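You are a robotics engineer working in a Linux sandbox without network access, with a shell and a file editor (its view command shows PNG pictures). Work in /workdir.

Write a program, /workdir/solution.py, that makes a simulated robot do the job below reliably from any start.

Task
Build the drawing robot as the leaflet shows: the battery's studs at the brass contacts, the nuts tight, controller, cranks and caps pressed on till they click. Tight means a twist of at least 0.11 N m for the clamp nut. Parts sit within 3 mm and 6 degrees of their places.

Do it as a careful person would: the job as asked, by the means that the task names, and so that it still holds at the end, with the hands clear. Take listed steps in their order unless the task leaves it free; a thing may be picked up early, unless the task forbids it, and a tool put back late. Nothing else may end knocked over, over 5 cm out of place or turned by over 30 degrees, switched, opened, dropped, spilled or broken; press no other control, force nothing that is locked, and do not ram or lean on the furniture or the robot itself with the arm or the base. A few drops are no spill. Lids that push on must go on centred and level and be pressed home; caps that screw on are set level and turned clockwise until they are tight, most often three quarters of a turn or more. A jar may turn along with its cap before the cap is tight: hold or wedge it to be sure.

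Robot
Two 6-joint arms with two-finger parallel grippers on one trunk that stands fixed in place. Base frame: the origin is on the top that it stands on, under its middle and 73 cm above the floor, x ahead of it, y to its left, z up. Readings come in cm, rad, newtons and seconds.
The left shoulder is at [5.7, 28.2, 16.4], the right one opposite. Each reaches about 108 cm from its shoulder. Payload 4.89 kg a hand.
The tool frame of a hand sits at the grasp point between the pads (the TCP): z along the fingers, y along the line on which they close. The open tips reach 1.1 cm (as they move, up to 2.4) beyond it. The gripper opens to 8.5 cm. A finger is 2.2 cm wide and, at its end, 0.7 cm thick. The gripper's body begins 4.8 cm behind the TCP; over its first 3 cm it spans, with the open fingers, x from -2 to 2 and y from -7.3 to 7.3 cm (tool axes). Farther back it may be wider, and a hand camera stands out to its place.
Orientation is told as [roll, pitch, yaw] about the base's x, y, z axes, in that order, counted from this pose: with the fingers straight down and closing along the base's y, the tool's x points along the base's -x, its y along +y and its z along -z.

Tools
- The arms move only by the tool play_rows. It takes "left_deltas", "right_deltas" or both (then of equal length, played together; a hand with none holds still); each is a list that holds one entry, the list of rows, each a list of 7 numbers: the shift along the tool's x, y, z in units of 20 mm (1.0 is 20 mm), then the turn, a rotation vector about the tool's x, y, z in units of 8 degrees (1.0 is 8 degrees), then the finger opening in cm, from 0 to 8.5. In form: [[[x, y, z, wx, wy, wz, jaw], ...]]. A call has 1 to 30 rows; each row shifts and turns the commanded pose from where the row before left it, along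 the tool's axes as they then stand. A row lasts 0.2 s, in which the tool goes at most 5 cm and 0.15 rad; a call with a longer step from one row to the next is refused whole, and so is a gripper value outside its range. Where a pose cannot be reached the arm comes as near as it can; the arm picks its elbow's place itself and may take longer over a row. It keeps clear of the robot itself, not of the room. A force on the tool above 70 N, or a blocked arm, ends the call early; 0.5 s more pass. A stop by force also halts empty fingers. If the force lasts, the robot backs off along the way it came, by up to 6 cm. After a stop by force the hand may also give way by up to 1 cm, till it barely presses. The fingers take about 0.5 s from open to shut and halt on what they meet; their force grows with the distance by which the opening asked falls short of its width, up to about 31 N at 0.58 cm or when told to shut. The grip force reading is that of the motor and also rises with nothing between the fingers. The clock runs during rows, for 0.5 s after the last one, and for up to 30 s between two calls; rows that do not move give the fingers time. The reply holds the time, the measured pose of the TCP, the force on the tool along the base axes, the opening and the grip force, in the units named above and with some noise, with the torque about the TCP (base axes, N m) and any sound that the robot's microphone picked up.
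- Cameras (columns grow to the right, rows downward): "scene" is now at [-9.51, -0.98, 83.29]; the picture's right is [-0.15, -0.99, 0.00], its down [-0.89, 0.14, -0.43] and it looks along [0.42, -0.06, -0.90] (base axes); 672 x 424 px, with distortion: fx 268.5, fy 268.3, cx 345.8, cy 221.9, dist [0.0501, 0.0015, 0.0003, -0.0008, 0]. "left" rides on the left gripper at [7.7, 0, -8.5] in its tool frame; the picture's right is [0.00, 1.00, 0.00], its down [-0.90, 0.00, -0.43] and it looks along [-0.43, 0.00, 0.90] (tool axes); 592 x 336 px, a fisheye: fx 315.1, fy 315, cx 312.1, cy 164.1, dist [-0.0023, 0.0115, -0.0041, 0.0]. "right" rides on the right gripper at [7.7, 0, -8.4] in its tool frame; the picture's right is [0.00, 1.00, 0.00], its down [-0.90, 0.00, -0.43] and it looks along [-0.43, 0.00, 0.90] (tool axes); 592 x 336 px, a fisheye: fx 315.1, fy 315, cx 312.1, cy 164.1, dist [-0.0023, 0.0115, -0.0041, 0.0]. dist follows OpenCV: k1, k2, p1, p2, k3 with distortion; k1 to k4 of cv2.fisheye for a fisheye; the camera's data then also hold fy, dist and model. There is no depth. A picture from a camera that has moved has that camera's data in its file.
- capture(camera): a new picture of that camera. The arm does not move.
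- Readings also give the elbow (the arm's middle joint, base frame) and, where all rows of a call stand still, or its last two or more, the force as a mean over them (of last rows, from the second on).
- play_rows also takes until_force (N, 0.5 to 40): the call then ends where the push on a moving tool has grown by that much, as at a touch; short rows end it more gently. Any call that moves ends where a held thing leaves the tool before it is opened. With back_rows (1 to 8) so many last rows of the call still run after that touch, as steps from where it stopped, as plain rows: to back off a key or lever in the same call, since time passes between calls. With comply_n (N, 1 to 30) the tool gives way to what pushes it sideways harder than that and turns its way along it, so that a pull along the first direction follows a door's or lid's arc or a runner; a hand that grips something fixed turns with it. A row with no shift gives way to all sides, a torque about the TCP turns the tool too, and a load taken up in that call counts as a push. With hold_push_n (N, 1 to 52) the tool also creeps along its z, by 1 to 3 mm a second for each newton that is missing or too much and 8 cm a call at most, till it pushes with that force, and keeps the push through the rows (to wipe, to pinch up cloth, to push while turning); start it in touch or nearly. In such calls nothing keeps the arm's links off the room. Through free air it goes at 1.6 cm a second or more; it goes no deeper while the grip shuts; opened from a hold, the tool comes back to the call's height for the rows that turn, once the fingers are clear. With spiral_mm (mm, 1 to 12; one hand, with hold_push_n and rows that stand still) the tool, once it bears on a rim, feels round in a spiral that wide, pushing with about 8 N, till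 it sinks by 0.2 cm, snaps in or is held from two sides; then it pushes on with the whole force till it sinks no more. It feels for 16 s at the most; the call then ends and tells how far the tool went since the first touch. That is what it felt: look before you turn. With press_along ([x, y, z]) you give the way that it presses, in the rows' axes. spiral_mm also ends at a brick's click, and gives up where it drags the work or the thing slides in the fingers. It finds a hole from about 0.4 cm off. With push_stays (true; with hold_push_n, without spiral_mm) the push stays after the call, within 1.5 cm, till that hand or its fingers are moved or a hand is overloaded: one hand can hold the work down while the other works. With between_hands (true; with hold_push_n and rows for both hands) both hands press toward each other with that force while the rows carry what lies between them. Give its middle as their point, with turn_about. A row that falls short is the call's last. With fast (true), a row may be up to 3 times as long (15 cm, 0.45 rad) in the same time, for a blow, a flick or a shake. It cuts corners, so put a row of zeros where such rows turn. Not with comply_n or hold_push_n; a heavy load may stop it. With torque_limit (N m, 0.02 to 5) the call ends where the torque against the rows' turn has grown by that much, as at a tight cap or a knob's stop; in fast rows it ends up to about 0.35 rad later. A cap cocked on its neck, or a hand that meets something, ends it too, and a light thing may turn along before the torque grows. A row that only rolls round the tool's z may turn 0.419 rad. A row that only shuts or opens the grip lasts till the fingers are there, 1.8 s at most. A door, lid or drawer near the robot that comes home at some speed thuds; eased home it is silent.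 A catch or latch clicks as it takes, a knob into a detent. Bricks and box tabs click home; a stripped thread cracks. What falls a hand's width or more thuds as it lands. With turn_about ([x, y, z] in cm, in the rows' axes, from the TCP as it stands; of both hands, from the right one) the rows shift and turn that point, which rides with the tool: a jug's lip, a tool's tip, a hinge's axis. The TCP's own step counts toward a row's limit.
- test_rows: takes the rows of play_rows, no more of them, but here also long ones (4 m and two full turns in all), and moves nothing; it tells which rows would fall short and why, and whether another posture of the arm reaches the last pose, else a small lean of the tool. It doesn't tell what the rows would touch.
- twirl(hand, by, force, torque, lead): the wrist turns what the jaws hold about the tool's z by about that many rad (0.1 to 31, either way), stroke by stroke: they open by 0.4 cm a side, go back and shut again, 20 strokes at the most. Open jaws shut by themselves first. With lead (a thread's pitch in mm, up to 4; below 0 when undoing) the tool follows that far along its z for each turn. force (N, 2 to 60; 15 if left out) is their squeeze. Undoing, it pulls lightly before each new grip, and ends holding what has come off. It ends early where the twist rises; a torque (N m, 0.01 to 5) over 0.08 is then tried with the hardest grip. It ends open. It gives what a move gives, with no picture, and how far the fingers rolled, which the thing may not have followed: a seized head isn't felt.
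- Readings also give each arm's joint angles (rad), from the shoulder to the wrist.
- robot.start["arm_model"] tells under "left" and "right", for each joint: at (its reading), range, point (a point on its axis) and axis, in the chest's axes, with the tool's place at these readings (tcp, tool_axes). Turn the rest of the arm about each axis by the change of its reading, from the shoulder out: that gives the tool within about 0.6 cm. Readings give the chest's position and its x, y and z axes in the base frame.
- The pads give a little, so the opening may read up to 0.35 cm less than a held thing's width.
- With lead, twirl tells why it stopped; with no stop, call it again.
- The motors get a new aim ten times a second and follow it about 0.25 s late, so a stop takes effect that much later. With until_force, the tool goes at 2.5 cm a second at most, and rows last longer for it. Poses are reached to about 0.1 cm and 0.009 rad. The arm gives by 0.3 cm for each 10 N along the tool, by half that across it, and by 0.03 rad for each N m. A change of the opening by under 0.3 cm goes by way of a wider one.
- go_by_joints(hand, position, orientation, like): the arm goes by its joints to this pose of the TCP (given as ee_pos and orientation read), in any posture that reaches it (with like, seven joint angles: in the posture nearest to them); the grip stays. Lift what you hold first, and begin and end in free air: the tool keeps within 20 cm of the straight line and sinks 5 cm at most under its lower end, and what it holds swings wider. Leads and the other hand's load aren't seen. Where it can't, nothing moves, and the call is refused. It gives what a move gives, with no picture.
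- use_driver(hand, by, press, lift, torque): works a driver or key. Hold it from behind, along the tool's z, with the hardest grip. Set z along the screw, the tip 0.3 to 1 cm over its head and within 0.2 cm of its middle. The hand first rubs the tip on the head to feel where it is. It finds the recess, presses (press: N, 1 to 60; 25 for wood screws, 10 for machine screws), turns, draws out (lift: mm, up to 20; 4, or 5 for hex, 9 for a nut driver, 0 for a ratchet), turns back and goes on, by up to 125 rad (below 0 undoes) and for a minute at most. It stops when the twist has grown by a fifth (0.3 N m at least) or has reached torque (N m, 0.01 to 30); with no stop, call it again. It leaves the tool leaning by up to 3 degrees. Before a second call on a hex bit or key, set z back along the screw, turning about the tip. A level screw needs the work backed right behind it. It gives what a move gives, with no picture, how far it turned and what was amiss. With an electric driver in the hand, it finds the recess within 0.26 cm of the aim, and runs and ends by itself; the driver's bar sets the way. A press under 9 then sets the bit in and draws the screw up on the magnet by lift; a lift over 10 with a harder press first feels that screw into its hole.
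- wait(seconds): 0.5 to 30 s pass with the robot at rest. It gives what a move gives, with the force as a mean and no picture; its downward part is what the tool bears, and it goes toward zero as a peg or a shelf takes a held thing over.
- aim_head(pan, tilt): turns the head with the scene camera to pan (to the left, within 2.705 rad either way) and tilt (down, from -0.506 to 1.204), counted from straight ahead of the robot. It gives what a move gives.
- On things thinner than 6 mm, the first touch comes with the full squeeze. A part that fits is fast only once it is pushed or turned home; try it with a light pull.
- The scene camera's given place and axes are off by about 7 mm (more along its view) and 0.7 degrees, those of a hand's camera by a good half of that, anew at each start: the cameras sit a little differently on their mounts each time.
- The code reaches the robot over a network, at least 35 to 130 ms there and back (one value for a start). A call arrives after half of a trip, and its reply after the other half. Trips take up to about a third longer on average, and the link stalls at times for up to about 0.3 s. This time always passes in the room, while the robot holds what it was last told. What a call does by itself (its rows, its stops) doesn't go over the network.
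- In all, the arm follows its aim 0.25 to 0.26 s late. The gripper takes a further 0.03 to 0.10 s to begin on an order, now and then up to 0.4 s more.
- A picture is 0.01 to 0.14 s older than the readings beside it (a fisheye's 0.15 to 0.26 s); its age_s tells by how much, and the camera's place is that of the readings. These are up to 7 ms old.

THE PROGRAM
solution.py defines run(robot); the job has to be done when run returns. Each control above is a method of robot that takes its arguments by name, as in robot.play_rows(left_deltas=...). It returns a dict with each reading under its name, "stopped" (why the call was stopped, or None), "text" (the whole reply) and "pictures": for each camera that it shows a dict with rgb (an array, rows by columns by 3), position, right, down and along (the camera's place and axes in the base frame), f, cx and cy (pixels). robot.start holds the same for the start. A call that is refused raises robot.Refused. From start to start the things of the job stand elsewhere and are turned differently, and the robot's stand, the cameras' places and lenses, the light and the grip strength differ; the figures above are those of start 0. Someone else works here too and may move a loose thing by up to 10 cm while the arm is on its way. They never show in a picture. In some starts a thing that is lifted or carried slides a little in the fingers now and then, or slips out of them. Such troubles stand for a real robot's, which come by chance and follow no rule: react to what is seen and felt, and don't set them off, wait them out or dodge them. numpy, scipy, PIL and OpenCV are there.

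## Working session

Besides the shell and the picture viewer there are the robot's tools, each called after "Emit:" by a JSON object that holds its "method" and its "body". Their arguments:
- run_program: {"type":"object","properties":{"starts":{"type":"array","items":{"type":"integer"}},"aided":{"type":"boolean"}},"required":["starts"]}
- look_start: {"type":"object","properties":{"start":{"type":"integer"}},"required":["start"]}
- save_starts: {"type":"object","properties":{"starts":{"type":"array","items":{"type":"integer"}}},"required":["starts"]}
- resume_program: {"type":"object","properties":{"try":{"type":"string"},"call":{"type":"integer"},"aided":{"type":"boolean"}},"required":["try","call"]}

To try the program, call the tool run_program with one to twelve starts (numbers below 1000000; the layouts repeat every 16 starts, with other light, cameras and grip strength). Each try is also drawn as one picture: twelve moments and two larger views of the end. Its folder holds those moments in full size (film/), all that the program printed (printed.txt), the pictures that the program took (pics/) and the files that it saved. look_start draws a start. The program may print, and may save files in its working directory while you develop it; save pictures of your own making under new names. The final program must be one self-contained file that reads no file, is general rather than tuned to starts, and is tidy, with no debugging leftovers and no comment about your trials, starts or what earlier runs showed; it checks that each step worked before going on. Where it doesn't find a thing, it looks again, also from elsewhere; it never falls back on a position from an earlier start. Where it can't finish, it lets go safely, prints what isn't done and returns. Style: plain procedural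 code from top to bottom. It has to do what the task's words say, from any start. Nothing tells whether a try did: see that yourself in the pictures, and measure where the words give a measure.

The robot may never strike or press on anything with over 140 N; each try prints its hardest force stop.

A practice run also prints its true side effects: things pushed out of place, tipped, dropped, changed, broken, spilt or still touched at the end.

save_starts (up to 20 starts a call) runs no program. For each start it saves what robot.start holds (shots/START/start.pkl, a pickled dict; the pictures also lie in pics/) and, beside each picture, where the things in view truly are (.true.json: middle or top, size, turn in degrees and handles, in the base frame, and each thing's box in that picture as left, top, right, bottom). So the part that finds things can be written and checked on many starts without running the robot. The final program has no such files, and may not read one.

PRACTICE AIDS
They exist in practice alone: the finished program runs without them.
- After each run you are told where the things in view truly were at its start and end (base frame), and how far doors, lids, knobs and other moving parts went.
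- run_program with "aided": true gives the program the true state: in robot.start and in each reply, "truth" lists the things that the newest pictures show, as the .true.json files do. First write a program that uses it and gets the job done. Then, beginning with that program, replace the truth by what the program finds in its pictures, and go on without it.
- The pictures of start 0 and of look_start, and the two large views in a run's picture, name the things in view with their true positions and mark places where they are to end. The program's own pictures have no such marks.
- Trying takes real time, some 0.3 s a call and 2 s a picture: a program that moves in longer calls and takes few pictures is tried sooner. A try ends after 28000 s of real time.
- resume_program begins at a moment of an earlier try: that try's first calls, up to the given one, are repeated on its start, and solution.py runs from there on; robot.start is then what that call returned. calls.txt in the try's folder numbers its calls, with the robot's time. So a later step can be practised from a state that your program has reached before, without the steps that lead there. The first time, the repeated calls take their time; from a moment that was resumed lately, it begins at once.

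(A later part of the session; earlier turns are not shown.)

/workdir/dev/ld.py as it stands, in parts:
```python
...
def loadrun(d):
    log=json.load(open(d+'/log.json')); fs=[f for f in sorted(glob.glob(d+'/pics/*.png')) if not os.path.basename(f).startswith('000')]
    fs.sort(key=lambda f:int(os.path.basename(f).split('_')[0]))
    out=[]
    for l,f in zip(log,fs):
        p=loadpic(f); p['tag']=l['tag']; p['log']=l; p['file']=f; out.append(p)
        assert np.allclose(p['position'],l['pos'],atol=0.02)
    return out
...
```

```bash
cd /workdir/dev; cat vis.py models0.py ba.py ld.py cam.py e3.py
```

```text
import cv2
NONE,MAT,WOOD,BLACK,BLUE,ORANGE,RED,YELLOW,PURPLE,GREEN,WHITE,METAL,FINGER=range(13)
HUES={MAT:(140,38,0.10,0.52),WOOD:(35,16,0.16,0.58),BLUE:(220,22,0.42,2),ORANGE:(29,15,0.62,2),RED:(1,14,0.48,2),YELLOW:(57,12,0.42,2),PURPLE:(272,24,0.33,2),GREEN:(130,24,0.56,2)}
def box(c,x,y,z0,z1,a,b,ha=0,hb=0): return [c,0,x,y,z0,z1,a,b,ha,hb]
def rod(c,x,y,z0,z1,r,h=0): return [c,1,x,y,z0,z1,r,r,h,h]
def T(R=np.eye(3),p=(0,0,0)):
    M=np.eye(4); M[:3,:3]=R; M[:3,3]=p; return M
def move6(v): return T(Rot.from_rotvec(v[3:]).as_matrix(),v[:3])
def apply(M,X): return X@M[:3,:3].T+M[:3,3]
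inv=np.linalg.inv
def ramp(x): return np.clip(0.5+x,0,1)
def colour_maps(rgb):
    f=cv2.GaussianBlur(rgb.astype(np.float32)/255,(0,0),0.7)
    h,s,v=cv2.split(cv2.cvtColor(f,cv2.COLOR_RGB2HSV))
    m=np.zeros((13,)+h.shape,np.float32)
    lit=ramp((v-0.09)/0.06)
    for c,(h0,dh,s0,s1) in HUES.items():
        m[c]=ramp((dh-np.abs((h-h0+180)%360-180))/8)*ramp((s-s0)/0.1)*ramp((s1-s)/0.1)*lit
    m[BLACK]=m[FINGER]=ramp((0.24-v)/0.1)*np.maximum(1-lit,ramp((0.45-s)/0.2))*(1-0.7*m[MAT])
    m[WHITE]=ramp((0.14-s)/0.06)*ramp((v-0.35)/0.1)
    return f,(m*255).astype(np.uint8)
def make_view(p):
    R=np.array([p['right'],p['down'],p['along']],float).T; u,_,vt=np.linalg.svd(R)
    f,m=colour_maps(p['rgb'])
    return dict(pose=T(u@vt,p['position']),K=np.array([[p['f'],0,p['cx']],[0,p['fy'],p['cy']],[0,0,1]]),dist=np.array(p['dist'],float),fisheye=p['model']=='fisheye',img=f,maps=m)
def pixels(view,c):
    d=view['dist']; r=np.maximum(np.hypot(c[...,0],c[...,1]),1e-9)
    if view['fisheye']:
        t=np.arctan2(r,c[...,2]); t2=t*t; s=t*(1+t2*(d[0]+t2*(d[1]+t2*(d[2]+t2*d[3]))))/r
        x,y=c[...,0]*s,c[...,1]*s
    else:
        z=np.maximum(c[...,2],1e-3); x,y=c[...,0]/z,c[...,1]/z; r2=x*x+y*y; k=1+r2*(d[0]+r2*(d[1]+r2*d[4]))
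        x,y=x*k+2*d[2]*x*y+d[3]*(r2+2*x*x),y*k+d[2]*(r2+2*y*y)+2*d[3]*x*y
    K=view['K']; return np.stack([K[0,0]*x+K[0,2],K[1,1]*y+K[1,2]],-1)
def sight(view,uv):
    f=cv2.fisheye.undistortPoints if view['fisheye'] else cv2.undistortPoints
    n=f(np.asarray(uv,float).reshape(-1,1,2),view['K'],view['dist']).reshape(-1,2)
    d=np.c_[n,np.ones(len(n))]; return d/np.linalg.norm(d,axis=1)[:,None]
def slab(o,d,lo,hi):
    a,b=(lo-o)/d,(hi-o)/d; return np.minimum(a,b),np.maximum(a,b)
def span(o,d,round_,a,b):
    if round_:
        A=d[0]**2+d[1]**2; B=(o[0]*d[0]+o[1]*d[1])/A; q=B*B-(o[0]**2+o[1]**2-a*a)/A
        w=np.where(q>0,np.sqrt(np.abs(q)),-1e3); return -B-w,-B+w
    x0,x1=slab(o[0],d[0],-a,a); y0,y1=slab(o[1],d[1],-b,b); return np.maximum(x0,y0),np.minimum(x1,y1)
def cast(things,D):
    """things: (solids, pose in the camera's frame). Returns depth, colour and thing index along each ray."""
    depth=np.full(len(D),1e3); col=np.zeros(len(D),int); who=np.full(len(D),-1)
    for i,(solids,M) in enumerate(things):
        o=-M[:3,:3].T@M[:3,3]; d=(D@M[:3,:3]).T+1e-9
        for c,rd,x,y,z0,z1,a,b,ha,hb in solids:
            oo=o-[x,y,0]; t0,t1=span(oo,d,rd,a,b); u0,u1=slab(o[2],d[2],z0,z1)
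            t0,t1=np.maximum(t0,u0),np.minimum(t1,u1)
            if ha>0:
                h0,h1=span(oo,d,rd,ha,hb); t0=np.where((h0<t0)&(t0<h1),h1,t0)
            hit=(t0<t1)&(t0>0)&(t0<depth); depth[hit]=t0[hit]; col[hit]=c; who[hit]=i
    return depth,col,who
def edge_samples(solids,eye,step):
    """Rows: solid, inner?, unit-box coordinates x y z, tangent."""
    out=[]
    for k,(c,rd,x,y,z0,z1,a,b,ha,hb) in enumerate(solids):
        if c==METAL: continue
        for inner,(a,b) in enumerate([(a,b),(ha,hb)][:1+(ha>0)]):
            def add(L,tan): out.append(np.c_[np.full(len(L),k),np.full(len(L),inner),L,np.broadcast_to(tan,L.shape)])
            def along(length): n=max(1,int(length/step)); return (np.arange(n)+0.5)/n
            if rd:
                t=along(2*np.pi*a)*2*np.pi
                for z in (0,1): add(np.c_[np.cos(t),np.sin(t),0*t+z],np.c_[-np.sin(t),np.cos(t),0*t])
                e=eye[:2]-[x,y]; r=np.hypot(*e)
                corners=[(np.cos(w),np.sin(w)) for w in np.arctan2(e[1],e[0])+np.array([-1,1])*np.arccos(a/r)] if r>a and not inner else []
            else:
                for z in (0,1):
                    for s in (-1,1):
                        t=along(2*a)*2-1; add(np.c_[t,0*t+s,0*t+z],[1,0,0])
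                        t=along(2*b)*2-1; add(np.c_[0*t+s,t,0*t+z],[0,1,0])
                corners=[(1,1),(1,-1),(-1,1),(-1,-1)]
            for cx,cy in corners:
                t=along(z1-z0); add(np.c_[0*t+cx,0*t+cy,t],[0,0,1])
    return np.vstack(out)
def sample_points(solids,E):
    s=np.asarray(solids,float)[E[:,0].astype(int)]; half=np.where(E[:,1:2]>0,s[:,8:10],s[:,6:8])
    return np.c_[s[:,2:4]+half*E[:,2:4],s[:,4]+(s[:,5]-s[:,4])*E[:,4]]
def outline(view,solids,M,others,step):
    """Visible colour borders of a thing whose pose in the camera's frame is M."""
    E=edge_samples(solids,inv(M)[:3,3],step); X=sample_points(solids,E); c=apply(M,X)
    uv=pixels(view,c); t=pixels(view,apply(M,X+0.02*E[:,5:8]))-uv; t/=np.linalg.norm(t,axis=1)[:,None]+1e-12
    n=np.c_[-t[:,1],t[:,0]]; H,W=view['img'].shape[:2]
    ok=(c[:,2]>1)&(uv[:,0]>4)&(uv[:,0]<W-5)&(uv[:,1]>4)&(uv[:,1]<H-5)
    E,X,c,uv,n=E[ok],X[ok],c[ok],uv[ok],n[ok]
    if not len(E): return dict(E=E,X=X,n=n,a=np.zeros(0,int),b=np.zeros(0,int))
    dist=np.linalg.norm(c,axis=1)
    d,col,who=cast([(solids,M)]+others,np.vstack([c/dist[:,None],sight(view,uv-0.9*n),sight(view,uv+0.9*n)]))
    d,col,who=d.reshape(3,-1),col.reshape(3,-1),who.reshape(3,-1)
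    ok=(d[0]>dist-0.06)&(col[1]!=col[2])&(col[1:]!=METAL).all(0)&(col[1:]!=FINGER).all(0)&(who[1:]==0).any(0)
    return dict(E=E[ok],X=X[ok],n=n[ok],a=col[1][ok],b=col[2][ok])
def find_borders(view,o,M,reach):
    """For each outline point the nearest fitting colour change along its normal, and a weight."""
    uv=pixels(view,apply(M,o['X'])); n=o['n']
    if not len(uv): return uv,np.zeros(0)
    s=np.arange(-reach-3,reach+3.01,0.5); g=(uv[:,None]+s[None,:,None]*n[:,None]).astype(np.float32)
    prof=cv2.remap(view['img'],g[...,0],g[...,1],cv2.INTER_CUBIC,borderMode=cv2.BORDER_REPLICATE)
    grad=np.linalg.norm(prof[:,2:]-prof[:,:-2],axis=2)[:,4:-4]
    H,W=view['img'].shape[:2]; ix=np.clip(np.rint(g[...,0]).astype(int),0,W-1); iy=np.clip(np.rint(g[...,1]).astype(int),0,H-1)
    m=(view['maps'][o['a'][:,None],iy,ix].astype(np.float32)-view['maps'][o['b'][:,None],iy,ix])/255
    N=len(s); before=sum(m[:,j:N-10+j] for j in (0,1,2,3))/4; after=sum(m[:,j:N-10+j] for j in (7,8,9,10))/4
    fits=np.clip((before-after)/np.where((o['a']==NONE)|(o['b']==NONE),1,1.5)[:,None],0,1)
    s=s[5:-5]; peak=(grad[:,1:-1]>=grad[:,:-2])&(grad[:,1:-1]>grad[:,2:])
    score=(fits*np.minimum(grad/0.06,1)*grad**0.3*np.exp(-0.5*(s/reach)**2))[:,1:-1]*peak
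    j=score.argmax(1)+1; i=np.arange(len(j)); a,b,c=grad[i,j-1],grad[i,j],grad[i,j+1]
    off=s[j]+0.25*np.clip((a-c)/np.minimum(a-2*b+c,-1e-9),-1,1)
    return uv+off[:,None]*n,fits[i,j]*np.minimum(b/0.06,1)*(score.max(1)>0)
def gripper(opening):
    y=opening/2
    return [box(FINGER,0,s*(y+0.55),-2.2,2.3,1.3,0.65) for s in (-1,1)]+[box(FINGER,0,s*(y+1.2),-8,-1.0,1.6,1.5) for s in (-1,1)]+[box(FINGER,0,0,-9,-4.6,2.2,4)]
GEO=dict(mat=0.9,
 pl=9.5,pz=1.5,tfy=-5.4,tfo=3.05,tfi=2.78,tfz=1.8,hx=6.6,hy=-5.1,hoa=1.62,hob=2.8,hia=1.35,hib=2.5,hz=2.1,kx=-6.7,ky=-5.0,ka=0.45,kb=1.25,kz=2.2,sx=3.0,sy=6.4,soa=1.38,sob=2.4,sia=1.08,sib=2.1,sz=2.6,
 va=1.0,vb=2.0,vz0=0.4,vz=3.7,vta=0.9,vtb=2.65,vtz0=2.75,vtz1=3.0,vy=-1.0,vr=0.85,vrz=4.0,
 ba=7.1,bb=0.9,bz=1.0, ta=2.7,tz=1.2, ga=1.3,gb=2.25,gz=1.7, ca=1.3,cb=2.25,cz0=1.15,cz=1.3, nr=1.12,nz=1.3, pr=0.9,phr=0.3,pzz=1.0, er=0.8,ez=1.2,
 ch=0.8,chz=1.0,cl=5.7,cw=0.62,caz=0.8,cr=0.8,caz0=0.0,
 ll=11.55,lw=0.6,lz0=0.1,lz1=0.9,lr=0.9,lh=0.3,lR=1.35,lH=0.85,lz=1.0,
 rf=1.7,rfz=0.3,rb=1.2,rbz=3.8,rt=0.75,rtz=5.9,rh=0.55, qr=0.5,qz=8.6,qs=1.3,qsz=3.0)
def build(g):
    M={}
    M['base']=[box(WOOD,0,0,g['mat'],g['pz'],g['pl'],g['pl']),box(BLACK,0,g['tfy'],g['pz'],g['tfz'],g['tfo'],g['tfo'],g['tfi'],g['tfi']),box(BLACK,g['hx'],g['hy'],g['pz'],g['hz'],g['hoa'],g['hob'],g['hia'],g['hib']),
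       box(BLACK,g['kx'],g['ky'],g['pz'],g['kz'],g['ka'],g['kb'])]+[box(c,s*g['sx'],g['sy'],g['pz'],g['sz'],g['soa'],g['sob'],g['sia'],g['sib']) for s,c in ((-1,BLUE),(1,ORANGE))]+[rod(METAL,s*6.15,7.45,g['pz'],5.3,0.75) for s in (-1,1)]+[rod(METAL,s*6.15,7.45,5.3,7.1,0.3) for s in (-1,1)]+[box(METAL,g['hx'],g['hy']+2.6,g['pz'],2.8,1.1,0.15)]+[box(METAL,a*9,b*9,0.9,1.45,1.4,1.4) for a in (-1,1) for b in (-1,1)]
    for n,c,pin in (('b',BLUE,2.9),('o',ORANGE,3.9)):
        M[n+'servo']=[box(BLACK,0,0,0,g['vz0'],g['va'],g['vb']),box(c,0,0,g['vz0'],g['vz'],g['va'],g['vb']),box(c,0,0,g['vtz0'],g['vtz1'],g['vta'],g['vtb']),rod(c,0,g['vy'],g['vz'],g['vrz'],g['vr']),rod(METAL,0,g['vy'],g['vrz'],4.85,0.5),box(METAL,0,0,0.7,2.2,g['va']+0.01,1.4)]
        M[n+'crank']=[box(c,0,0,0,g['chz'],g['ch'],g['ch']),box(c,g['cl']/2,0,g['caz0'],g['caz'],g['cl']/2,g['cw']),rod(c,g['cl'],0,g['caz0'],g['caz'],g['cr']),rod(METAL,g['cl'],0,g['caz'],pin,0.27)]
        M[n+'link']=[rod(c,0,0,0,g['lz'],g['lr'],g['lh']),rod(c,g['ll'],0,0,g['lz'],g['lR'],g['lH']),box(c,(g['ll']-0.5)/2,0,g['lz0'],g['lz1'],(g['ll']-1.7)/2,g['lw'])]
        M[n+'cap']=[rod(c,0,0,0,g['ez'],g['er'])]
        M[n+'nut']=[rod(RED,0,0,0,g['nz'],g['nr'])]
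    M['bar']=[box(BLACK,0,0,0,g['bz'],g['ba'],g['bb'])]
    M['tile']=[box(WHITE,0,0,0,g['tz'],g['ta'],g['ta'])]
    M['battery']=[box(GREEN,0,0,0,g['gz'],g['ga'],g['gb']),box(METAL,0,2.4,0.4,1.3,1.1,0.25)]
    M['ctrl']=[box(BLACK,0,0,0,g['cz0'],g['ca'],g['cb']),box(PURPLE,0,0,g['cz0'],g['cz'],g['ca'],g['cb']),box(METAL,0,-1.8,1.3,1.7,0.55,0.55),box(METAL,0,0.4,1.3,1.5,0.65,0.65)]
    M['spacer']=[rod(YELLOW,0,0,0,g['pzz'],g['pr'],g['phr'])]
    M['carriage']=[rod(WHITE,0,0,0,g['rfz'],g['rf'],g['rh']),rod(WHITE,0,0,g['rfz'],g['rbz'],g['rb'],g['rh']),rod(WHITE,0,0,g['rbz'],g['rtz'],g['rt'],g['rh'])]
    M['pen']=[rod(PURPLE,0,0,1,g['qz'],g['qr']),rod(METAL,0,0,g['qz'],9.4,0.5),rod(METAL,0,0,0,g['qsz'],g['qs'],0.55)]
    M['mat']=[box(MAT,0,0,0,g['mat'],38,15)]
    return M
START={'bservo':(-16.55,9,0),'blink':(-34.5,11,-90),'oservo':(16.55,9,0),'olink':(34.5,11,-90),'bar':(-28,-14.05,0),'spacer':(27.5,-2,0),'tile':(17.5,-10,0),'carriage':(26.5,-9,0),'pen':(33.5,-9,0),'battery':(-29.2,-6.5,90),'ctrl':(-17,-9,0),'bnut':(-26.5,10.5,0),'onut':(26.5,10.5,0),'bcrank':(-15.9,1.65,-153),'ocrank':(15.9,1.65,-27),'bcap':(-28,4,0),'ocap':(28,4,0),'base':(0,0,0)}
START['battery']=(-28.8,-6.5,90)
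from ld import *
from kin import *
exec(open('vis.py').read()); exec(open('models0.py').read())
import sys,pickle,time
np.set_printoptions(precision=3,suppress=True,linewidth=200)
CAMP=np.array([7.7,0,-8.5]); CAMR=np.array([[0,1,0],[-0.9033,0,-0.429],[-0.429,0,0.9033]]).T
RUNS=[('../runs/007_start1',1),('../runs/007_start0',0),('../runs/007_start3',3)]
V=[]
for ri,(d,s) in enumerate(RUNS):
    for p in loadrun(d):
        h=p['log']['cam']
        if h=='scene': continue
        v=make_view(p); r=p['log']['reading']; v.update(run=ri,tag=p['tag'],tool=T(rpy2R(r[h+'_orientation']),r[h+'_ee_pos']),rgb=p['rgb'])
        V.append(v)
names=list(START); gk=[k for k in GEO if k!='mat']
x=dict(GEO)
for n in names:
    x[n+'.x'],x[n+'.y'],x[n+'.t']=START[n][0],START[n][1],np.radians(START[n][2])
for ri,(d,s) in enumerate(RUNS):
    for j in range(9): x[f'run{ri}.{j}']=0.
if os.path.exists('ba.pkl'): x.update(pickle.load(open('ba.pkl','rb')))
x0=dict(GEO); 
def kit(x,ri):
    O,K=lay(RUNS[ri][1]); return T(K,O)@T(rz(x[f'run{ri}.8']),(x[f'run{ri}.6'],x[f'run{ri}.7'],0))
def mount(x,ri): return move6(np.array([x[f'run{ri}.{j}'] for j in range(6)]))
def ppose(x,n): return T() if n=='base' else T(rz(x[n+'.t']),(x[n+'.x'],x[n+'.y'],0.9))
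def k2c(x,v): return inv(v['pose']@mount(x,v['run']))@kit(x,v['run'])
def observe(x,reach,which,rng=24):
    M=build(x); obs=[]
    for vi,v in enumerate(V):
        C=k2c(x,v); things={n:(M[n],C@ppose(x,n)) for n in names}
        near=[n for n in names if np.linalg.norm(things[n][1][:3,3])<rng+10 and things[n][1][2,3]>0]
        for n in near:
            if n not in which or np.linalg.norm(things[n][1][:3,3])>rng+(6 if n=='base' else 0): continue
            oth=[things[m] for m in near if m!=n]+[(M['mat'],C),(gripper(8.5),inv(v['pose'])@v['tool'])]
            o=outline(v,M[n],things[n][1],oth,0.25 if n=='base' else 0.12)
            if len(o['X'])<10: continue
            o['uv'],o['w']=find_borders(v,o,things[n][1],reach); o['v']=vi; o['name']=n; obs.append(o)
    return obs
def resid(x,obs):
    M=build(x); Cs={}; P={n:ppose(x,n) for n in names}; out=[]
    for o in obs:
        if o['v'] not in Cs: Cs[o['v']]=k2c(x,V[o['v']])
        out.append(((pixels(V[o['v']],apply(Cs[o['v']]@P[o['name']],sample_points(M[o['name']],o['E'])))-o['uv'])*o['n']).sum(1))
    return np.concatenate(out)
def solve(x,obs,keys,sig,its=3):
    w=np.concatenate([o['w'] for o in obs]); r=resid(x,obs)
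    J=np.zeros((len(r),len(keys)),np.float32)
    for i,k in enumerate(keys):
        y=dict(x); y[k]+=1e-3; J[:,i]=(resid(y,obs)-r)/1e-3
    d=np.zeros(len(keys))
    for it in range(8):
        e=r+J@d; W=w/(1+(e/sig)**2)**2
        H=J.T@(J*W[:,None].astype(np.float32)); d=-np.linalg.solve(H+np.eye(len(keys))*20,J.T@(W*r))
    for k,dd in zip(keys,d): x[k]+=dd
    e=r+J@d; print('n',len(e),'meanw %.2f'%w.mean(),'med |e| %.3f'%np.median(np.abs(e[w>0.3])),'step %.3f'%np.abs(d).max())
    return dict(zip(keys,np.sqrt(np.diag(np.linalg.inv(H+np.eye(len(keys))*1e-3)))))
def draw(v,obs,z=3,c=None,half=70):
    im=cv2.resize(v['rgb'],None,fx=z,fy=z,interpolation=cv2.INTER_CUBIC); M=build(x)
    for o in obs:
        if V[o['v']] is not v: continue
        uv=pixels(v,apply(k2c(x,v)@ppose(x,o['name']),sample_points(M[o['name']],o['E'])))
        for a,b,w in zip(uv,o['uv'],o['w']):
            cv2.circle(im,tuple(int(q) for q in (a+0.5)*z),1,(255,0,255) if w>0.3 and np.linalg.norm(a-b)<1 else (0,255,255),-1)
    return im
if __name__=='__main__':
    rk=[f'run{ri}.{j}' for ri in range(3) for j in range(9)]; pk=[n+s for n in names if n!='base' for s in ('.x','.y','.t')]
    for reach,sig,keys in eval(sys.argv[1]):
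        t=time.time();obs=observe(x,reach,names); sd=solve(x,obs,keys,sig); print(time.time()-t)
    pickle.dump(x,open('ba.pkl','wb'))
    for ri in range(3): print(np.array([x[f'run{ri}.{j}'] for j in range(9)]))
    print({k:(round(float(x[k]),3),round(float(sd.get(k,0)),3)) for k in gk})
    print({n:(round(float(x[n+'.x']),2),round(float(x[n+'.y']),2),round(float(np.degrees(x[n+'.t'])),1)) for n in names})
    sheet([draw(V[i],obs,2) for i in (2,25,47,80)],2)
from cam import *
import glob,os
def loadrun(d):
    log=json.load(open(d+'/log.json')); fs=[f for f in sorted(glob.glob(d+'/pics/*.png')) if not os.path.basename(f).startswith('000')]
    fs.sort(key=lambda f:int(os.path.basename(f).split('_')[0]))
    out=[]
    for l,f in zip(log,fs):
        p=loadpic(f); p['tag']=l['tag']; p['log']=l; p['file']=f; out.append(p)
        assert np.allclose(p['position'],l['pos'],atol=0.02)
    return out
def sheet(ims,n,fn='/tmp/a.png'):
    ims=list(ims)
    while len(ims)%n: ims.append(np.zeros_like(ims[0]))
    cv2.imwrite(fn,np.vstack([np.hstack(ims[i:i+n]) for i in range(0,len(ims),n)])[:,:,::-1])
from kin import rz
LAY={'A':((26.5+6.364,4.6-6.364,0),45),'B':((33.57+6.364,11.67-6.364,0),45),'C':((30.75+6.364,-8.85+6.364,0),135)}
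def lay(s): 
    l='C' if s%16==1 else 'B' if s%16 in (3,7,9,11,13) else 'A'
    return np.array(LAY[l][0]),rz(np.radians(LAY[l][1]))
PARTS={'bservo':(-16.55,9,3.3),'blink':(-34.5,5,1.4),'oservo':(16.55,9,3.3),'olink':(34.5,5,1.4),'bar':(-28,-14,1.4),'spacer':(27.5,-2,1.4),'tile':(17.5,-10,1.5),'carriage':(26.5,-9,3.9),'pen':(33.5,-9,5.6),'battery':(-29,-6.5,1.8),'ctrl':(-17,-9,1.7),'bnut':(-26.5,10.5,1.6),'onut':(26.5,10.5,1.6),'bcrank':(-18.3,.5,2.3),'ocrank':(18.3,.5,2.8),'bcap':(-28,4,1.6),'ocap':(28,4,1.6),
 'postL':(-6.3,7.7,5),'postR':(6.3,7.7,5),'header':(-7,-6.5,2),'holder':(7,-5,2),'frames':(0,7,2)}
def crop(p,X,w,h,z,flip=True):
    u,v=project(p,X); M=np.array([[1/z,0,u-w/2/z],[0,1/z,v-h/2/z]])
    im=cv2.warpAffine(np.ascontiguousarray(p['rgb']),M,(w,h),flags=cv2.INTER_CUBIC|cv2.WARP_INVERSE_MAP)
    return im[::-1,::-1] if flip else im
def show(items,w,h,z,n,fn='/tmp/a.png'):
    ims=[]
    for run,s,name in items:
        O,K=lay(s)
        for p in loadrun(run):
            if p['tag'].split()[0]==name: ims.append(crop(p,O+K@PARTS[name],w,h,z))
    sheet(ims,n,fn)
import numpy as np, cv2, json, pickle
def loadpic(path):
    p=json.load(open(path.replace('.png','.json')))
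    p['rgb']=cv2.imread(path)[:,:,::-1].copy()
    for k in ('position','right','down','along','dist'): p[k]=np.array(p[k],float)
    return p
def camR(p):
    R=np.array([p['right'],p['down'],p['along']],float).T
    u,s,vt=np.linalg.svd(R); return u@vt
def project(p,X):
    X=np.asarray(X,float); c=(X-p['position'])@camR(p)
    d=p['dist']
    if p['model']=='fisheye':
        r=np.hypot(c[...,0],c[...,1]); th=np.arctan2(r,c[...,2]); t2=th*th
        td=th*(1+t2*(d[0]+t2*(d[1]+t2*(d[2]+t2*d[3])))); s=td/np.maximum(r,1e-9)
        x=c[...,0]*s;y=c[...,1]*s
    else:
        x0=c[...,0]/c[...,2];y0=c[...,1]/c[...,2];r2=x0*x0+y0*y0
        k=1+r2*(d[0]+r2*(d[1]+r2*d[4]))
        x=x0*k+2*d[2]*x0*y0+d[3]*(r2+2*x0*x0); y=y0*k+d[2]*(r2+2*y0*y0)+2*d[3]*x0*y0
    return np.stack([p['cx']+p['f']*x,p['cy']+p['fy']*y],-1)
def rays(p,uv):
    uv=np.asarray(uv,float).reshape(-1,1,2)
    K=np.array([[p['f'],0,p['cx']],[0,p['fy'],p['cy']],[0,0,1]])
    n=(cv2.fisheye.undistortPoints(uv,K,np.array(p['dist'],float)) if p['model']=='fisheye' else cv2.undistortPoints(uv,K,np.array(p['dist'],float))).reshape(-1,2)
    d=np.c_[n,np.ones(len(n))]@camR(p).T
    return d/np.linalg.norm(d,axis=1)[:,None]
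def onplane(p,uv,z):
    d=rays(p,uv); t=(z-p['position'][2])/d[:,2]
    return p['position']+d*t[:,None]
def tri(os_,ds):
    A=np.zeros((3,3));b=np.zeros(3)
    for o,d in zip(os_,ds):
        M=np.eye(3)-np.outer(d,d);A+=M;b+=M@o
    return np.linalg.solve(A,b)
PARTS={'bservo':(-16.55,0,3.3,5.8),'blink':(-34.5,-4,1.4,2),'oservo':(16.55,0,3.3,5.8),'olink':(34.5,-4,1.4,2),'bar':(-28,-23,1.4,2),'spacer':(27.5,-11,1.4,2),'tile':(17.5,-19,1.5,2),'carriage':(26.5,-18,3.9,7),'pen':(33.5,-18,5.6,10.5),'battery':(-29,-15.5,1.8,3),'ctrl':(-17,-18,1.7,3),'bnut':(-26.5,1.5,1.6,2.5),'onut':(26.5,1.5,1.6,2.5),'bcrank':(-18.3,-8.5,2.3,4),'ocrank':(18.3,-8.5,2.8,5),'bcap':(-28,-5,1.6,2.3),'ocap':(28,-5,1.6,2.3),
 'postL':(-6,-1,4,8),'postR':(6,-1,4,8),'header':(-7,-15,2,3),'holder':(7,-14,2,3),'frames':(0,-2,2,3)}
def hand_clear(p,R):
    pts=np.array([[x,y,z] for x in (-1.2,1.2) for y,z in ((4.2,1.2),(5.2,1.2),(7.3,-3),(-4.2,1.2),(-5.2,1.2),(-7.3,-3))]+[[9.5,y,-7] for y in (-2,0,2)]+[[6,y,-6] for y in (-2,0,2)]+[[0,0,-4.8]])
    X=(p+pts@R.T-S['O'])@S['K']
    if X[:,2].min()<4.2: return False
    for n,(u,v,zc,top) in PARTS.items():
        if ((np.hypot(X[:,0]-u,X[:,1]-v)<(3.5 if n in('pen','carriage','postL','postR') else 5))&(X[:,2]<top+1.2)).any(): return False
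    return True
def run(robot):
    begin(robot); kit_from_truth(robot.start['truth']); O,K=S['O'],S['K']
    h='right' if K[0,0]>0 else 'left'
    play(other(h),joint_path(other(h),PARK))
    shot('scene','parked')
    far=np.linalg.norm(O[:2]-[6,-42 if h=='right' else 42])
    blue=(h=='left') or far>55
    names=['bar','battery','ctrl','bcrank','bcap','blink','bnut','bservo'] if (blue and h=='right') else ['tile','carriage','pen','spacer','ocrank','ocap','olink','onut','oservo'] if h=='right' else ['header','holder','postR','frames','postL']
    c0=np.arctan2(*(O[:2]-[6,-42 if h=='right' else 42])[::-1])
    k=0
    views=[]
    if h=='left':
        for az in (-140,-70,0,70,140): views.append(('plate',np.array([0,-9,1.5]),az,72,24))
    for n in names:
        azs=[(-135,42),(-90,88),(-45,42),(0,65),(45,42),(135,42)] if h=='left' else [(-135,42),(-45,42),(0,88),(45,42),(135,42)]
        if k%2: azs=azs[::-1]
        k+=1
        for az,el in azs: views.append((n,np.array(PARTS[n][:3]),az,el,11))
    for i,(n,c,az,el,d0) in enumerate(views):
        a=np.radians(az)+c0+np.radians(-20 if h=='right' else 20); e=np.radians(el)
        al=np.array([np.cos(a)*np.cos(e),np.sin(a)*np.cos(e),-np.sin(e)]); dn=np.array([np.cos(a),np.sin(a),0.01])
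        for d in np.arange(d0,30,0.5):
            p,R=cam_pose(O+K@c-al*d,al,dn)
            if hand_clear(p,R) and pose_ok(h,p,R) is not None: break
        else: print('skip',n,az); continue
        up=np.array([0,0,1.])
        mode=i%4
        extra=[[],[(p,R)],[(p+up*0.07,R),(p,R)],[(p+up*0.07,R),(p,R),(p,R)]][mode]
        if mode==0: extra=[(p,R)]*2
        print(n,az,el,d,'mode',mode)
        if travel(h,p,R,zsafe=14 if n in ('pen','carriage','spacer','tile','olink') else 11,extra=extra): shot(h,f'{n} {az} {el}')
```

```bash
cd /workdir/dev; cp ba.pkl ba0.pkl; time python3 ba.py "[(6,3,rk+pk+gk),(5,2,rk+pk+gk),(4,1.5,rk+pk+gk),(3,1,rk+pk+gk)]"
```

```text
n 68975 meanw 0.66 med |e| 0.422 step 0.392
10.39745569229126
n 68804 meanw 0.69 med |e| 0.395 step 0.026
10.485543966293335
n 66861 meanw 0.66 med |e| 0.379 step 0.021
9.287206172943115
n 68871 meanw 0.68 med |e| 0.366 step 0.015
10.504295110702515
[ 0.406 -0.31  -0.461  0.    -0.005 -0.006 -0.046  0.023  0.   ]
[ 0.024  0.194 -0.313 -0.001 -0.004 -0.006 -0.067 -0.013 -0.001]
[-0.07  -0.023 -0.069 -0.006  0.001 -0.005 -0.027  0.028  0.001]
{'pl': (9.453, 0.002), 'pz': (1.767, 0.003), 'tfy': (-5.59, 0.004), 'tfo': (3.022, 0.003), 'tfi': (2.768, 0.003), 'tfz': (2.146, 0.006), 'hx': (6.595, 0.003), 'hy': (-5.19, 0.006), 'hoa': (1.622, 0.004), 'hob': (2.76, 0.005), 'hia': (1.386, 0.005), 'hib': (2.548, 0.011), 'hz': (2.458, 0.007), 'kx': (-6.588, 0.007), 'ky': (-5.193, 0.011), 'ka': (0.482, 0.007), 'kb': (1.279, 0.011), 'kz': (2.331, 0.017), 'sx': (3.003, 0.001), 'sy': (6.011, 0.003), 'soa': (1.331, 0.002), 'sob': (2.332, 0.002), 'sia': (1.065, 0.003), 'sib': (2.078, 0.004), 'sz': (2.934, 0.004), 'va': (0.942, 0.002), 'vb': (1.95, 0.002), 'vz0': (0.676, 0.005), 'vz': (3.538, 0.004), 'vta': (0.941, 0.004), 'vtb':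 (2.649, 0.003), 'vtz0': (2.753, 0.008), 'vtz1': (2.876, 0.006), 'vy': (-1.0, 0.012), 'vr': (0.831, 0.011), 'vrz': (3.899, 0.016), 'ba': (7.09, 0.005), 'bb': (0.868, 0.002), 'bz': (0.967, 0.006), 'ta': (2.661, 0.002), 'tz': (1.136, 0.004), 'ga': (1.216, 0.003), 'gb': (2.192, 0.006), 'gz': (1.59, 0.006), 'ca': (1.305, 0.001), 'cb': (2.3, 0.002), 'cz0': (1.096, 0.003), 'cz': (1.096, 0.004), 'nr': (1.121, 0.008), 'nz': (1.35, 0.005), 'pr': (0.889, 0.008), 'phr': (0.24, 0.056), 'pzz': (0.995, 0.006), 'er': (0.789, 0.006), 'ez': (1.095, 0.005), 'ch': (0.852, 0.002), 'chz': (1.006, 0.005), 'cl': (5.521, 0.005), 'cw': (0.685, 0.002), 'caz': (0.912, 0.004), 'cr': (0.881, 0.003), 'caz0': (0.083, 0.004), 'll': (11.502, 0.006), 'lw': (0.597, 0.002), 'lz0': (0.075, 0.004), 'lz1': (0.858, 0.004), 'lr': (0.896, 0.003), 'lh': (0.321, 0.031), 'lR': (1.347, 0.002), 'lH': (0.849, 0.005), 'lz': (0.985, 0.005), 'rf': (1.702, 0.007), 'rfz': (0.387, 0.009), 'rb': (1.256, 0.005), 'rbz': (3.777, 0.007), 'rt': (0.805, 0.004), 'rtz': (5.809, 0.006), 'rh': (0.529, 0.01), 'qr': (0.484, 0.007), 'qz': (8.604, 19.576), 'qs': (1.3, 31.623), 'qsz': (3.0, 31.623)}
{'bservo': (-16.49, 9.0, 0.1), 'blink': (-34.49, 11.01, -90.1), 'oservo': (16.48, 9.02, -0.0), 'olink': (34.48, 11.04, -89.9), 'bar': (-28.01, -13.99, -0.1), 'spacer': (27.49, -1.97, 3.2), 'tile': (17.5, -9.99, 0.2), 'carriage': (26.52, -8.97, -15.5), 'pen': (33.51, -8.96, 1.5), 'battery': (-28.84, -6.5, 89.3), 'ctrl': (-16.98, -8.99, 0.1), 'bnut': (-26.48, 10.51, -1.5), 'onut': (26.48, 10.54, -0.2), 'bcrank': (-15.96, 1.52, -155.0), 'ocrank': (15.96, 1.52, -24.9), 'bcap': (-27.99, 4.01, 6.5), 'ocap': (27.99, 4.04, 4.7), 'base': (0.0, 0.0, 0.0)}
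real	0m47.087s
user	0m49.564s
sys	0m2.266s
```

View /workdir/start0/pics/000_scene.png

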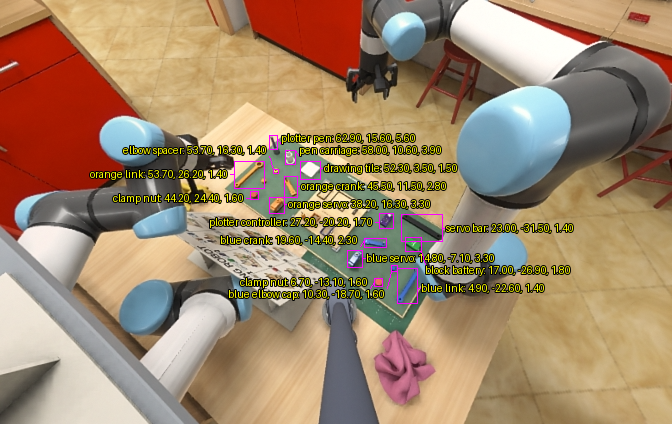

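View /tmp/a.png

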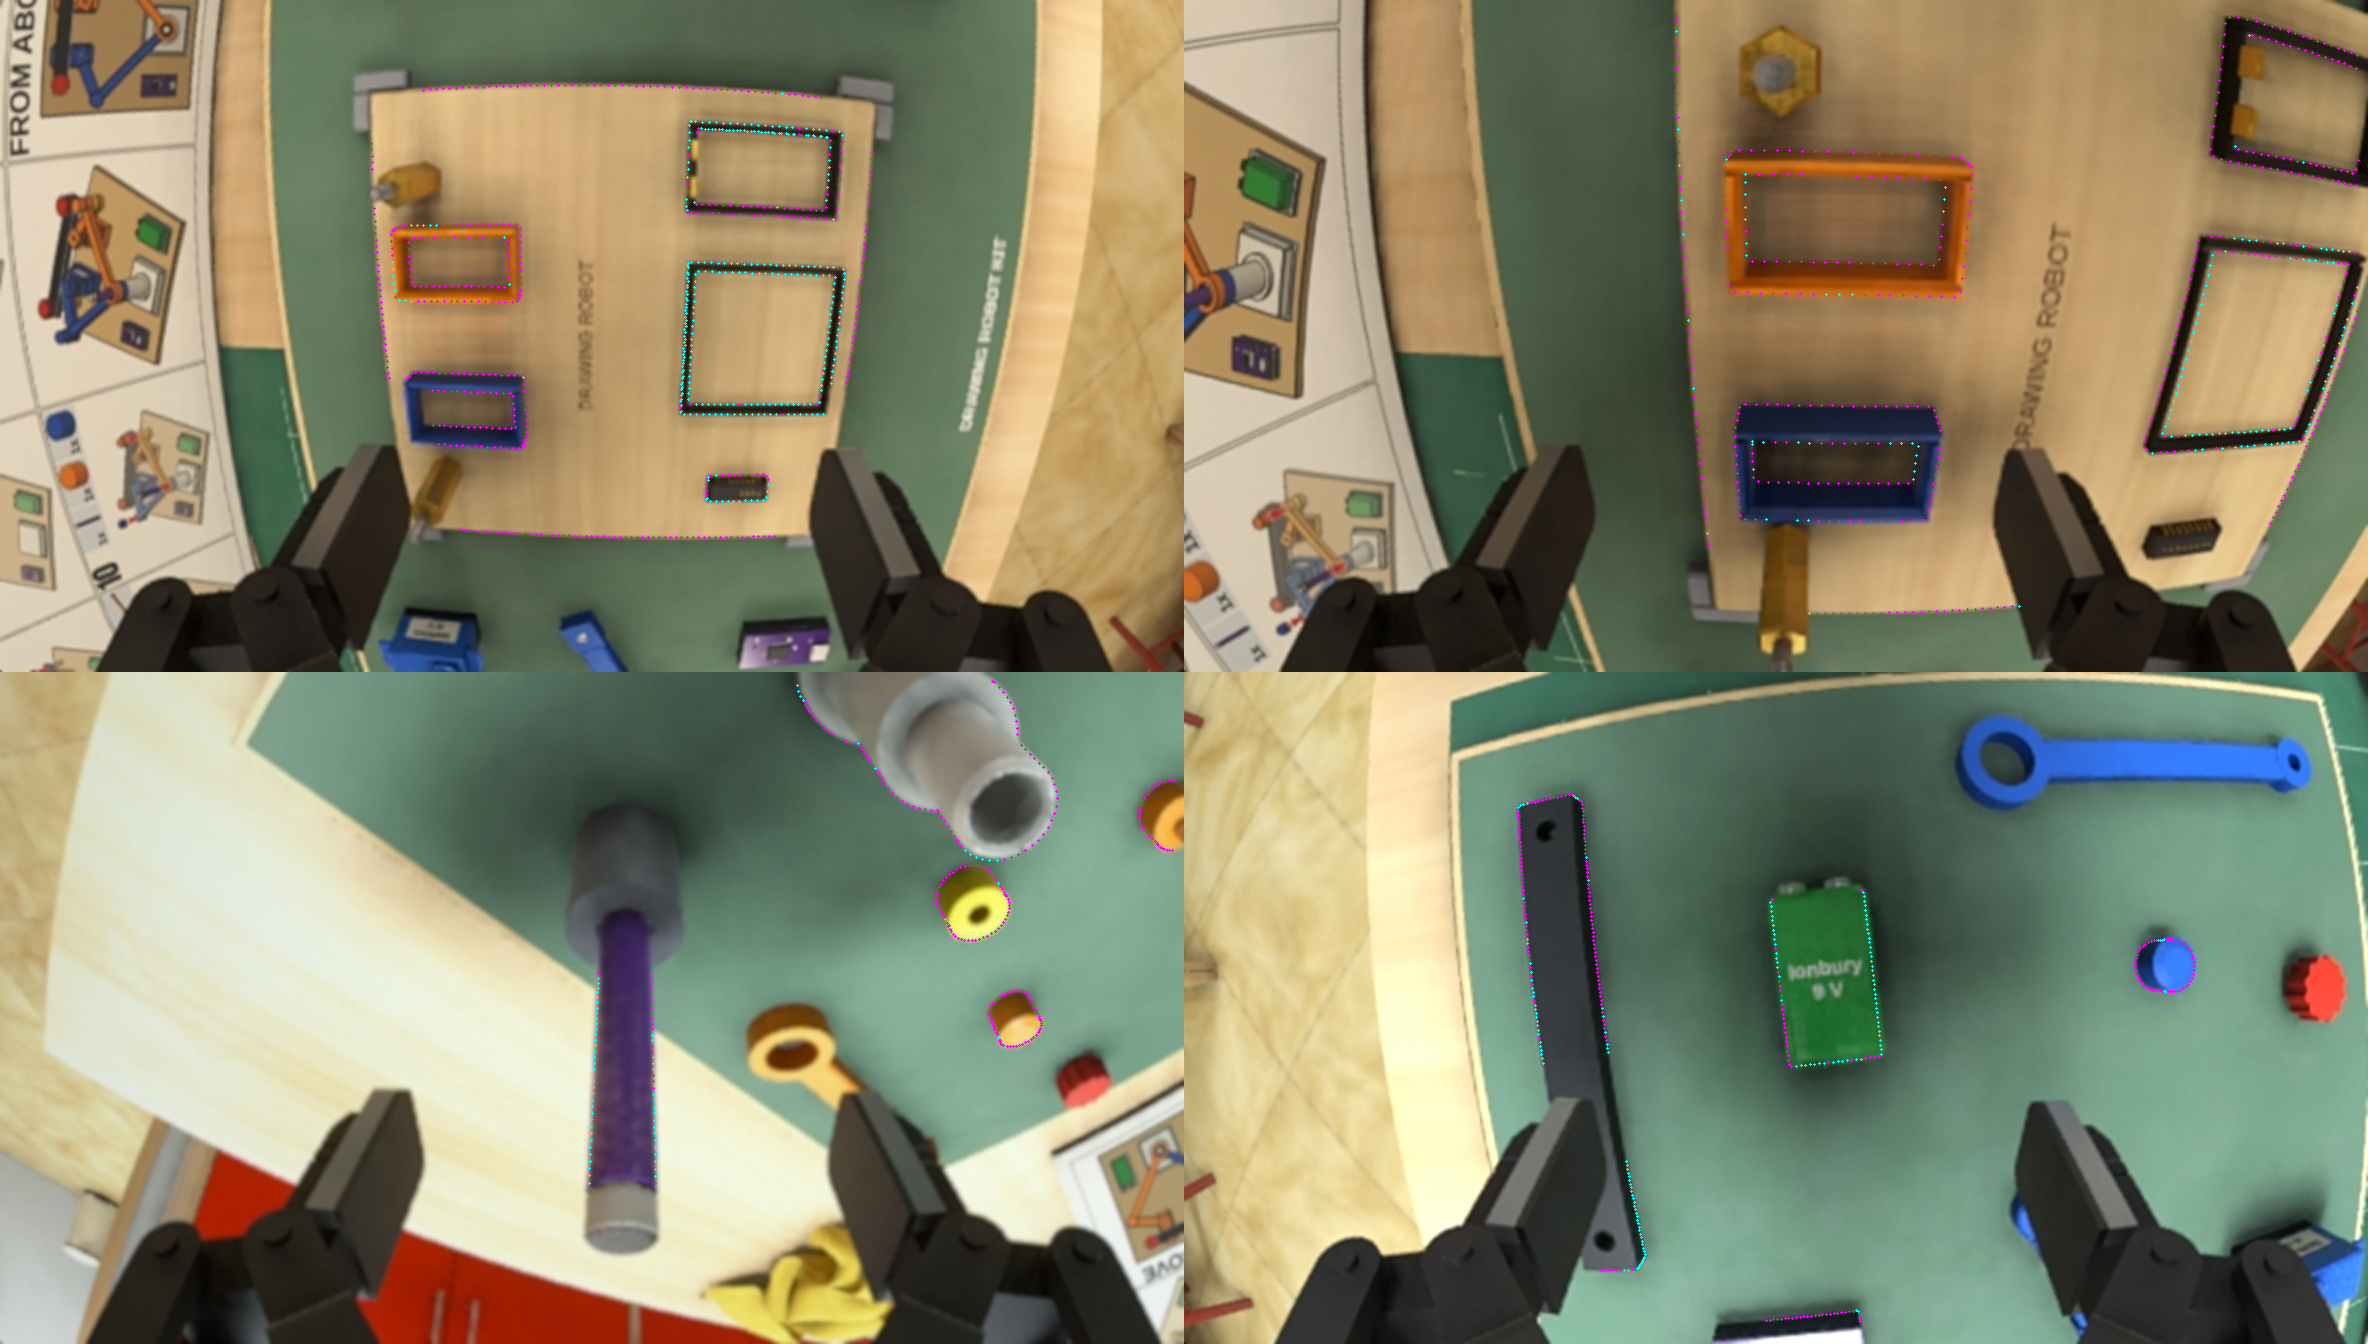

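```bash
cd /workdir/dev; python3 -c "
from ld import *
for d in ('007_start0','007_start1','007_start3'):
    print(d,[(i,p['tag']) for i,p in enumerate(loadrun('../runs/'+d))])
"; ls ../runs/006_start*/pics ../runs/005_start3/pics ../runs/004_start3/pics | head -80; cat ../runs/007_start1/calls.txt | head -8 | cut -c1-300
```

```text
007_start0 [(0, 'parked'), (1, 'tile -135 42'), (2, 'tile -45 42'), (3, 'tile 0 88'), (4, 'tile 45 42'), (5, 'tile 135 42'), (6, 'carriage 135 42'), (7, 'carriage 45 42'), (8, 'carriage 0 88'), (9, 'carriage -45 42'), (10, 'carriage -135 42'), (11, 'pen -135 42'), (12, 'pen -45 42'), (13, 'pen 45 42'), (14, 'pen 135 42'), (15, 'spacer 135 42'), (16, 'spacer 45 42'), (17, 'spacer 0 88'), (18, 'spacer -45 42'), (19, 'spacer -135 42'), (20, 'ocrank -135 42'), (21, 'ocrank -45 42'), (22, 'ocrank 0 88'), (23, 'ocrank 45 42'), (24, 'ocrank 135 42'), (25, 'ocap 135 42'), (26, 'ocap 45 42'), (27, 'ocap -45 42'), (28, 'ocap -135 42'), (29, 'olink -45 42'), (30, 'olink 45 42'), (31, 'onut 135 42'), (32, 'onut 45 42'), (33, 'onut -45 42'), (34, 'onut -135 42'), (35, 'oservo -135 42'), (36, 'oservo -45 42'), (37, 'oservo 0 88'), (38, 'oservo 45 42'), (39, 'oservo 135 42')]
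007_start1 [(0, 'parked'), (1, 'plate -140 72'), (2, 'plate -70 72'), (3, 'plate 0 72'), (4, 'plate 70 72'), (5, 'plate 140 72'), (6, 'header -135 42'), (7, 'header -90 88'), (8, 'header -45 42'), (9, 'header 0 65'), (10, 'header 45 42'), (11, 'header 135 42'), (12, 'holder 135 42'), (13, 'holder 45 42'), (14, 'holder 0 65'), (15, 'holder -45 42'), (16, 'holder -90 88'), (17, 'holder -135 42'), (18, 'postR -135 42'), (19, 'postR -90 88'), (20, 'postR -45 42'), (21, 'postR 0 65'), (22, 'postR 45 42'), (23, 'postR 135 42'), (24, 'frames 135 42'), (25, 'frames 45 42'), (26, 'frames 0 65'), (27, 'frames -45 42'), (28, 'frames -90 88'), (29, 'frames -135 42'), (30, 'postL -135 42'), (31, 'postL -90 88'), (32, 'postL -45 42'), (33, 'postL 0 65'), (34, 'postL 45 42'), (35, 'postL 135 42')]
007_start3 [(0, 'parked'), (1, 'bar -135 42'), (2, 'bar -45 42'), (3, 'bar 0 88'), (4, 'bar 45 42'), (5, 'battery 135 42'), (6, 'battery 45 42'), (7, 'battery 0 88'), (8, 'battery -45 42'), (9, 'battery -135 42'), (10, 'ctrl -135 42'), (11, 'ctrl -45 42'), (12, 'ctrl 0 88'), (13, 'ctrl 45 42'), (14, 'ctrl 135 42'), (15, 'bcrank 135 42'), (16, 'bcrank 45 42'), (17, 'bcrank 0 88'), (18, 'bcrank -45 42'), (19, 'bcrank -135 42'), (20, 'bcap -135 42'), (21, 'bcap -45 42'), (22, 'bcap 0 88'), (23, 'bcap 45 42'), (24, 'bcap 135 42'), (25, 'blink 135 42'), (26, 'blink 0 88'), (27, 'blink -45 42'), (28, 'blink -135 42'), (29, 'bnut -45 42'), (30, 'bnut 0 88'), (31, 'bnut 45 42'), (32, 'bnut 135 42'), (33, 'bservo 135 42'), (34, 'bservo 45 42'), (35, 'bservo 0 88'), (36, 'bservo -45 42')]
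../runs/004_start3/pics:
000_left.json
000_left.png
000_right.json
000_right.png
000_scene.json
000_scene.png
004_right.json
004_right.png

../runs/005_start3/pics:
000_left.json
000_left.png
000_right.json
000_right.png
000_scene.json
000_scene.png
004_right.json
004_right.png
006_right.json
006_right.png
008_right.json
008_right.png
010_right.json
010_right.png
012_right.json
012_right.png
015_right.json
015_right.png
017_right.json
017_right.png
019_right.json
019_right.png
021_right.json
021_right.png
023_right.json
023_right.png
026_right.json
026_right.png
028_right.json
028_right.png

../runs/006_start0/pics:
000_left.json
000_left.png
000_right.json
000_right.png
000_scene.json
000_scene.png
002_scene.json
002_scene.png
004_scene.json
004_scene.png
006_scene.json
006_scene.png
008_scene.json
008_scene.png
010_scene.json
010_scene.png
012_scene.json
012_scene.png
014_scene.json
014_scene.png
042_right.json
042_right.png
044_right.json
044_right.png
046_right.json
046_right.png
048_right.json
048_right.png

../runs/006_start1/pics:
000_left.json
000_left.png
000_right.json
000_right.png
000_scene.json
000_scene.png
002_scene.json
1 2.4 s play_rows
2 2.5 s capture
3 8.1 s play_rows
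4 8.2 s capture
5 10.8 s play_rows
6 10.8 s capture
7 13.6 s play_rows
8 13.7 s capture
```

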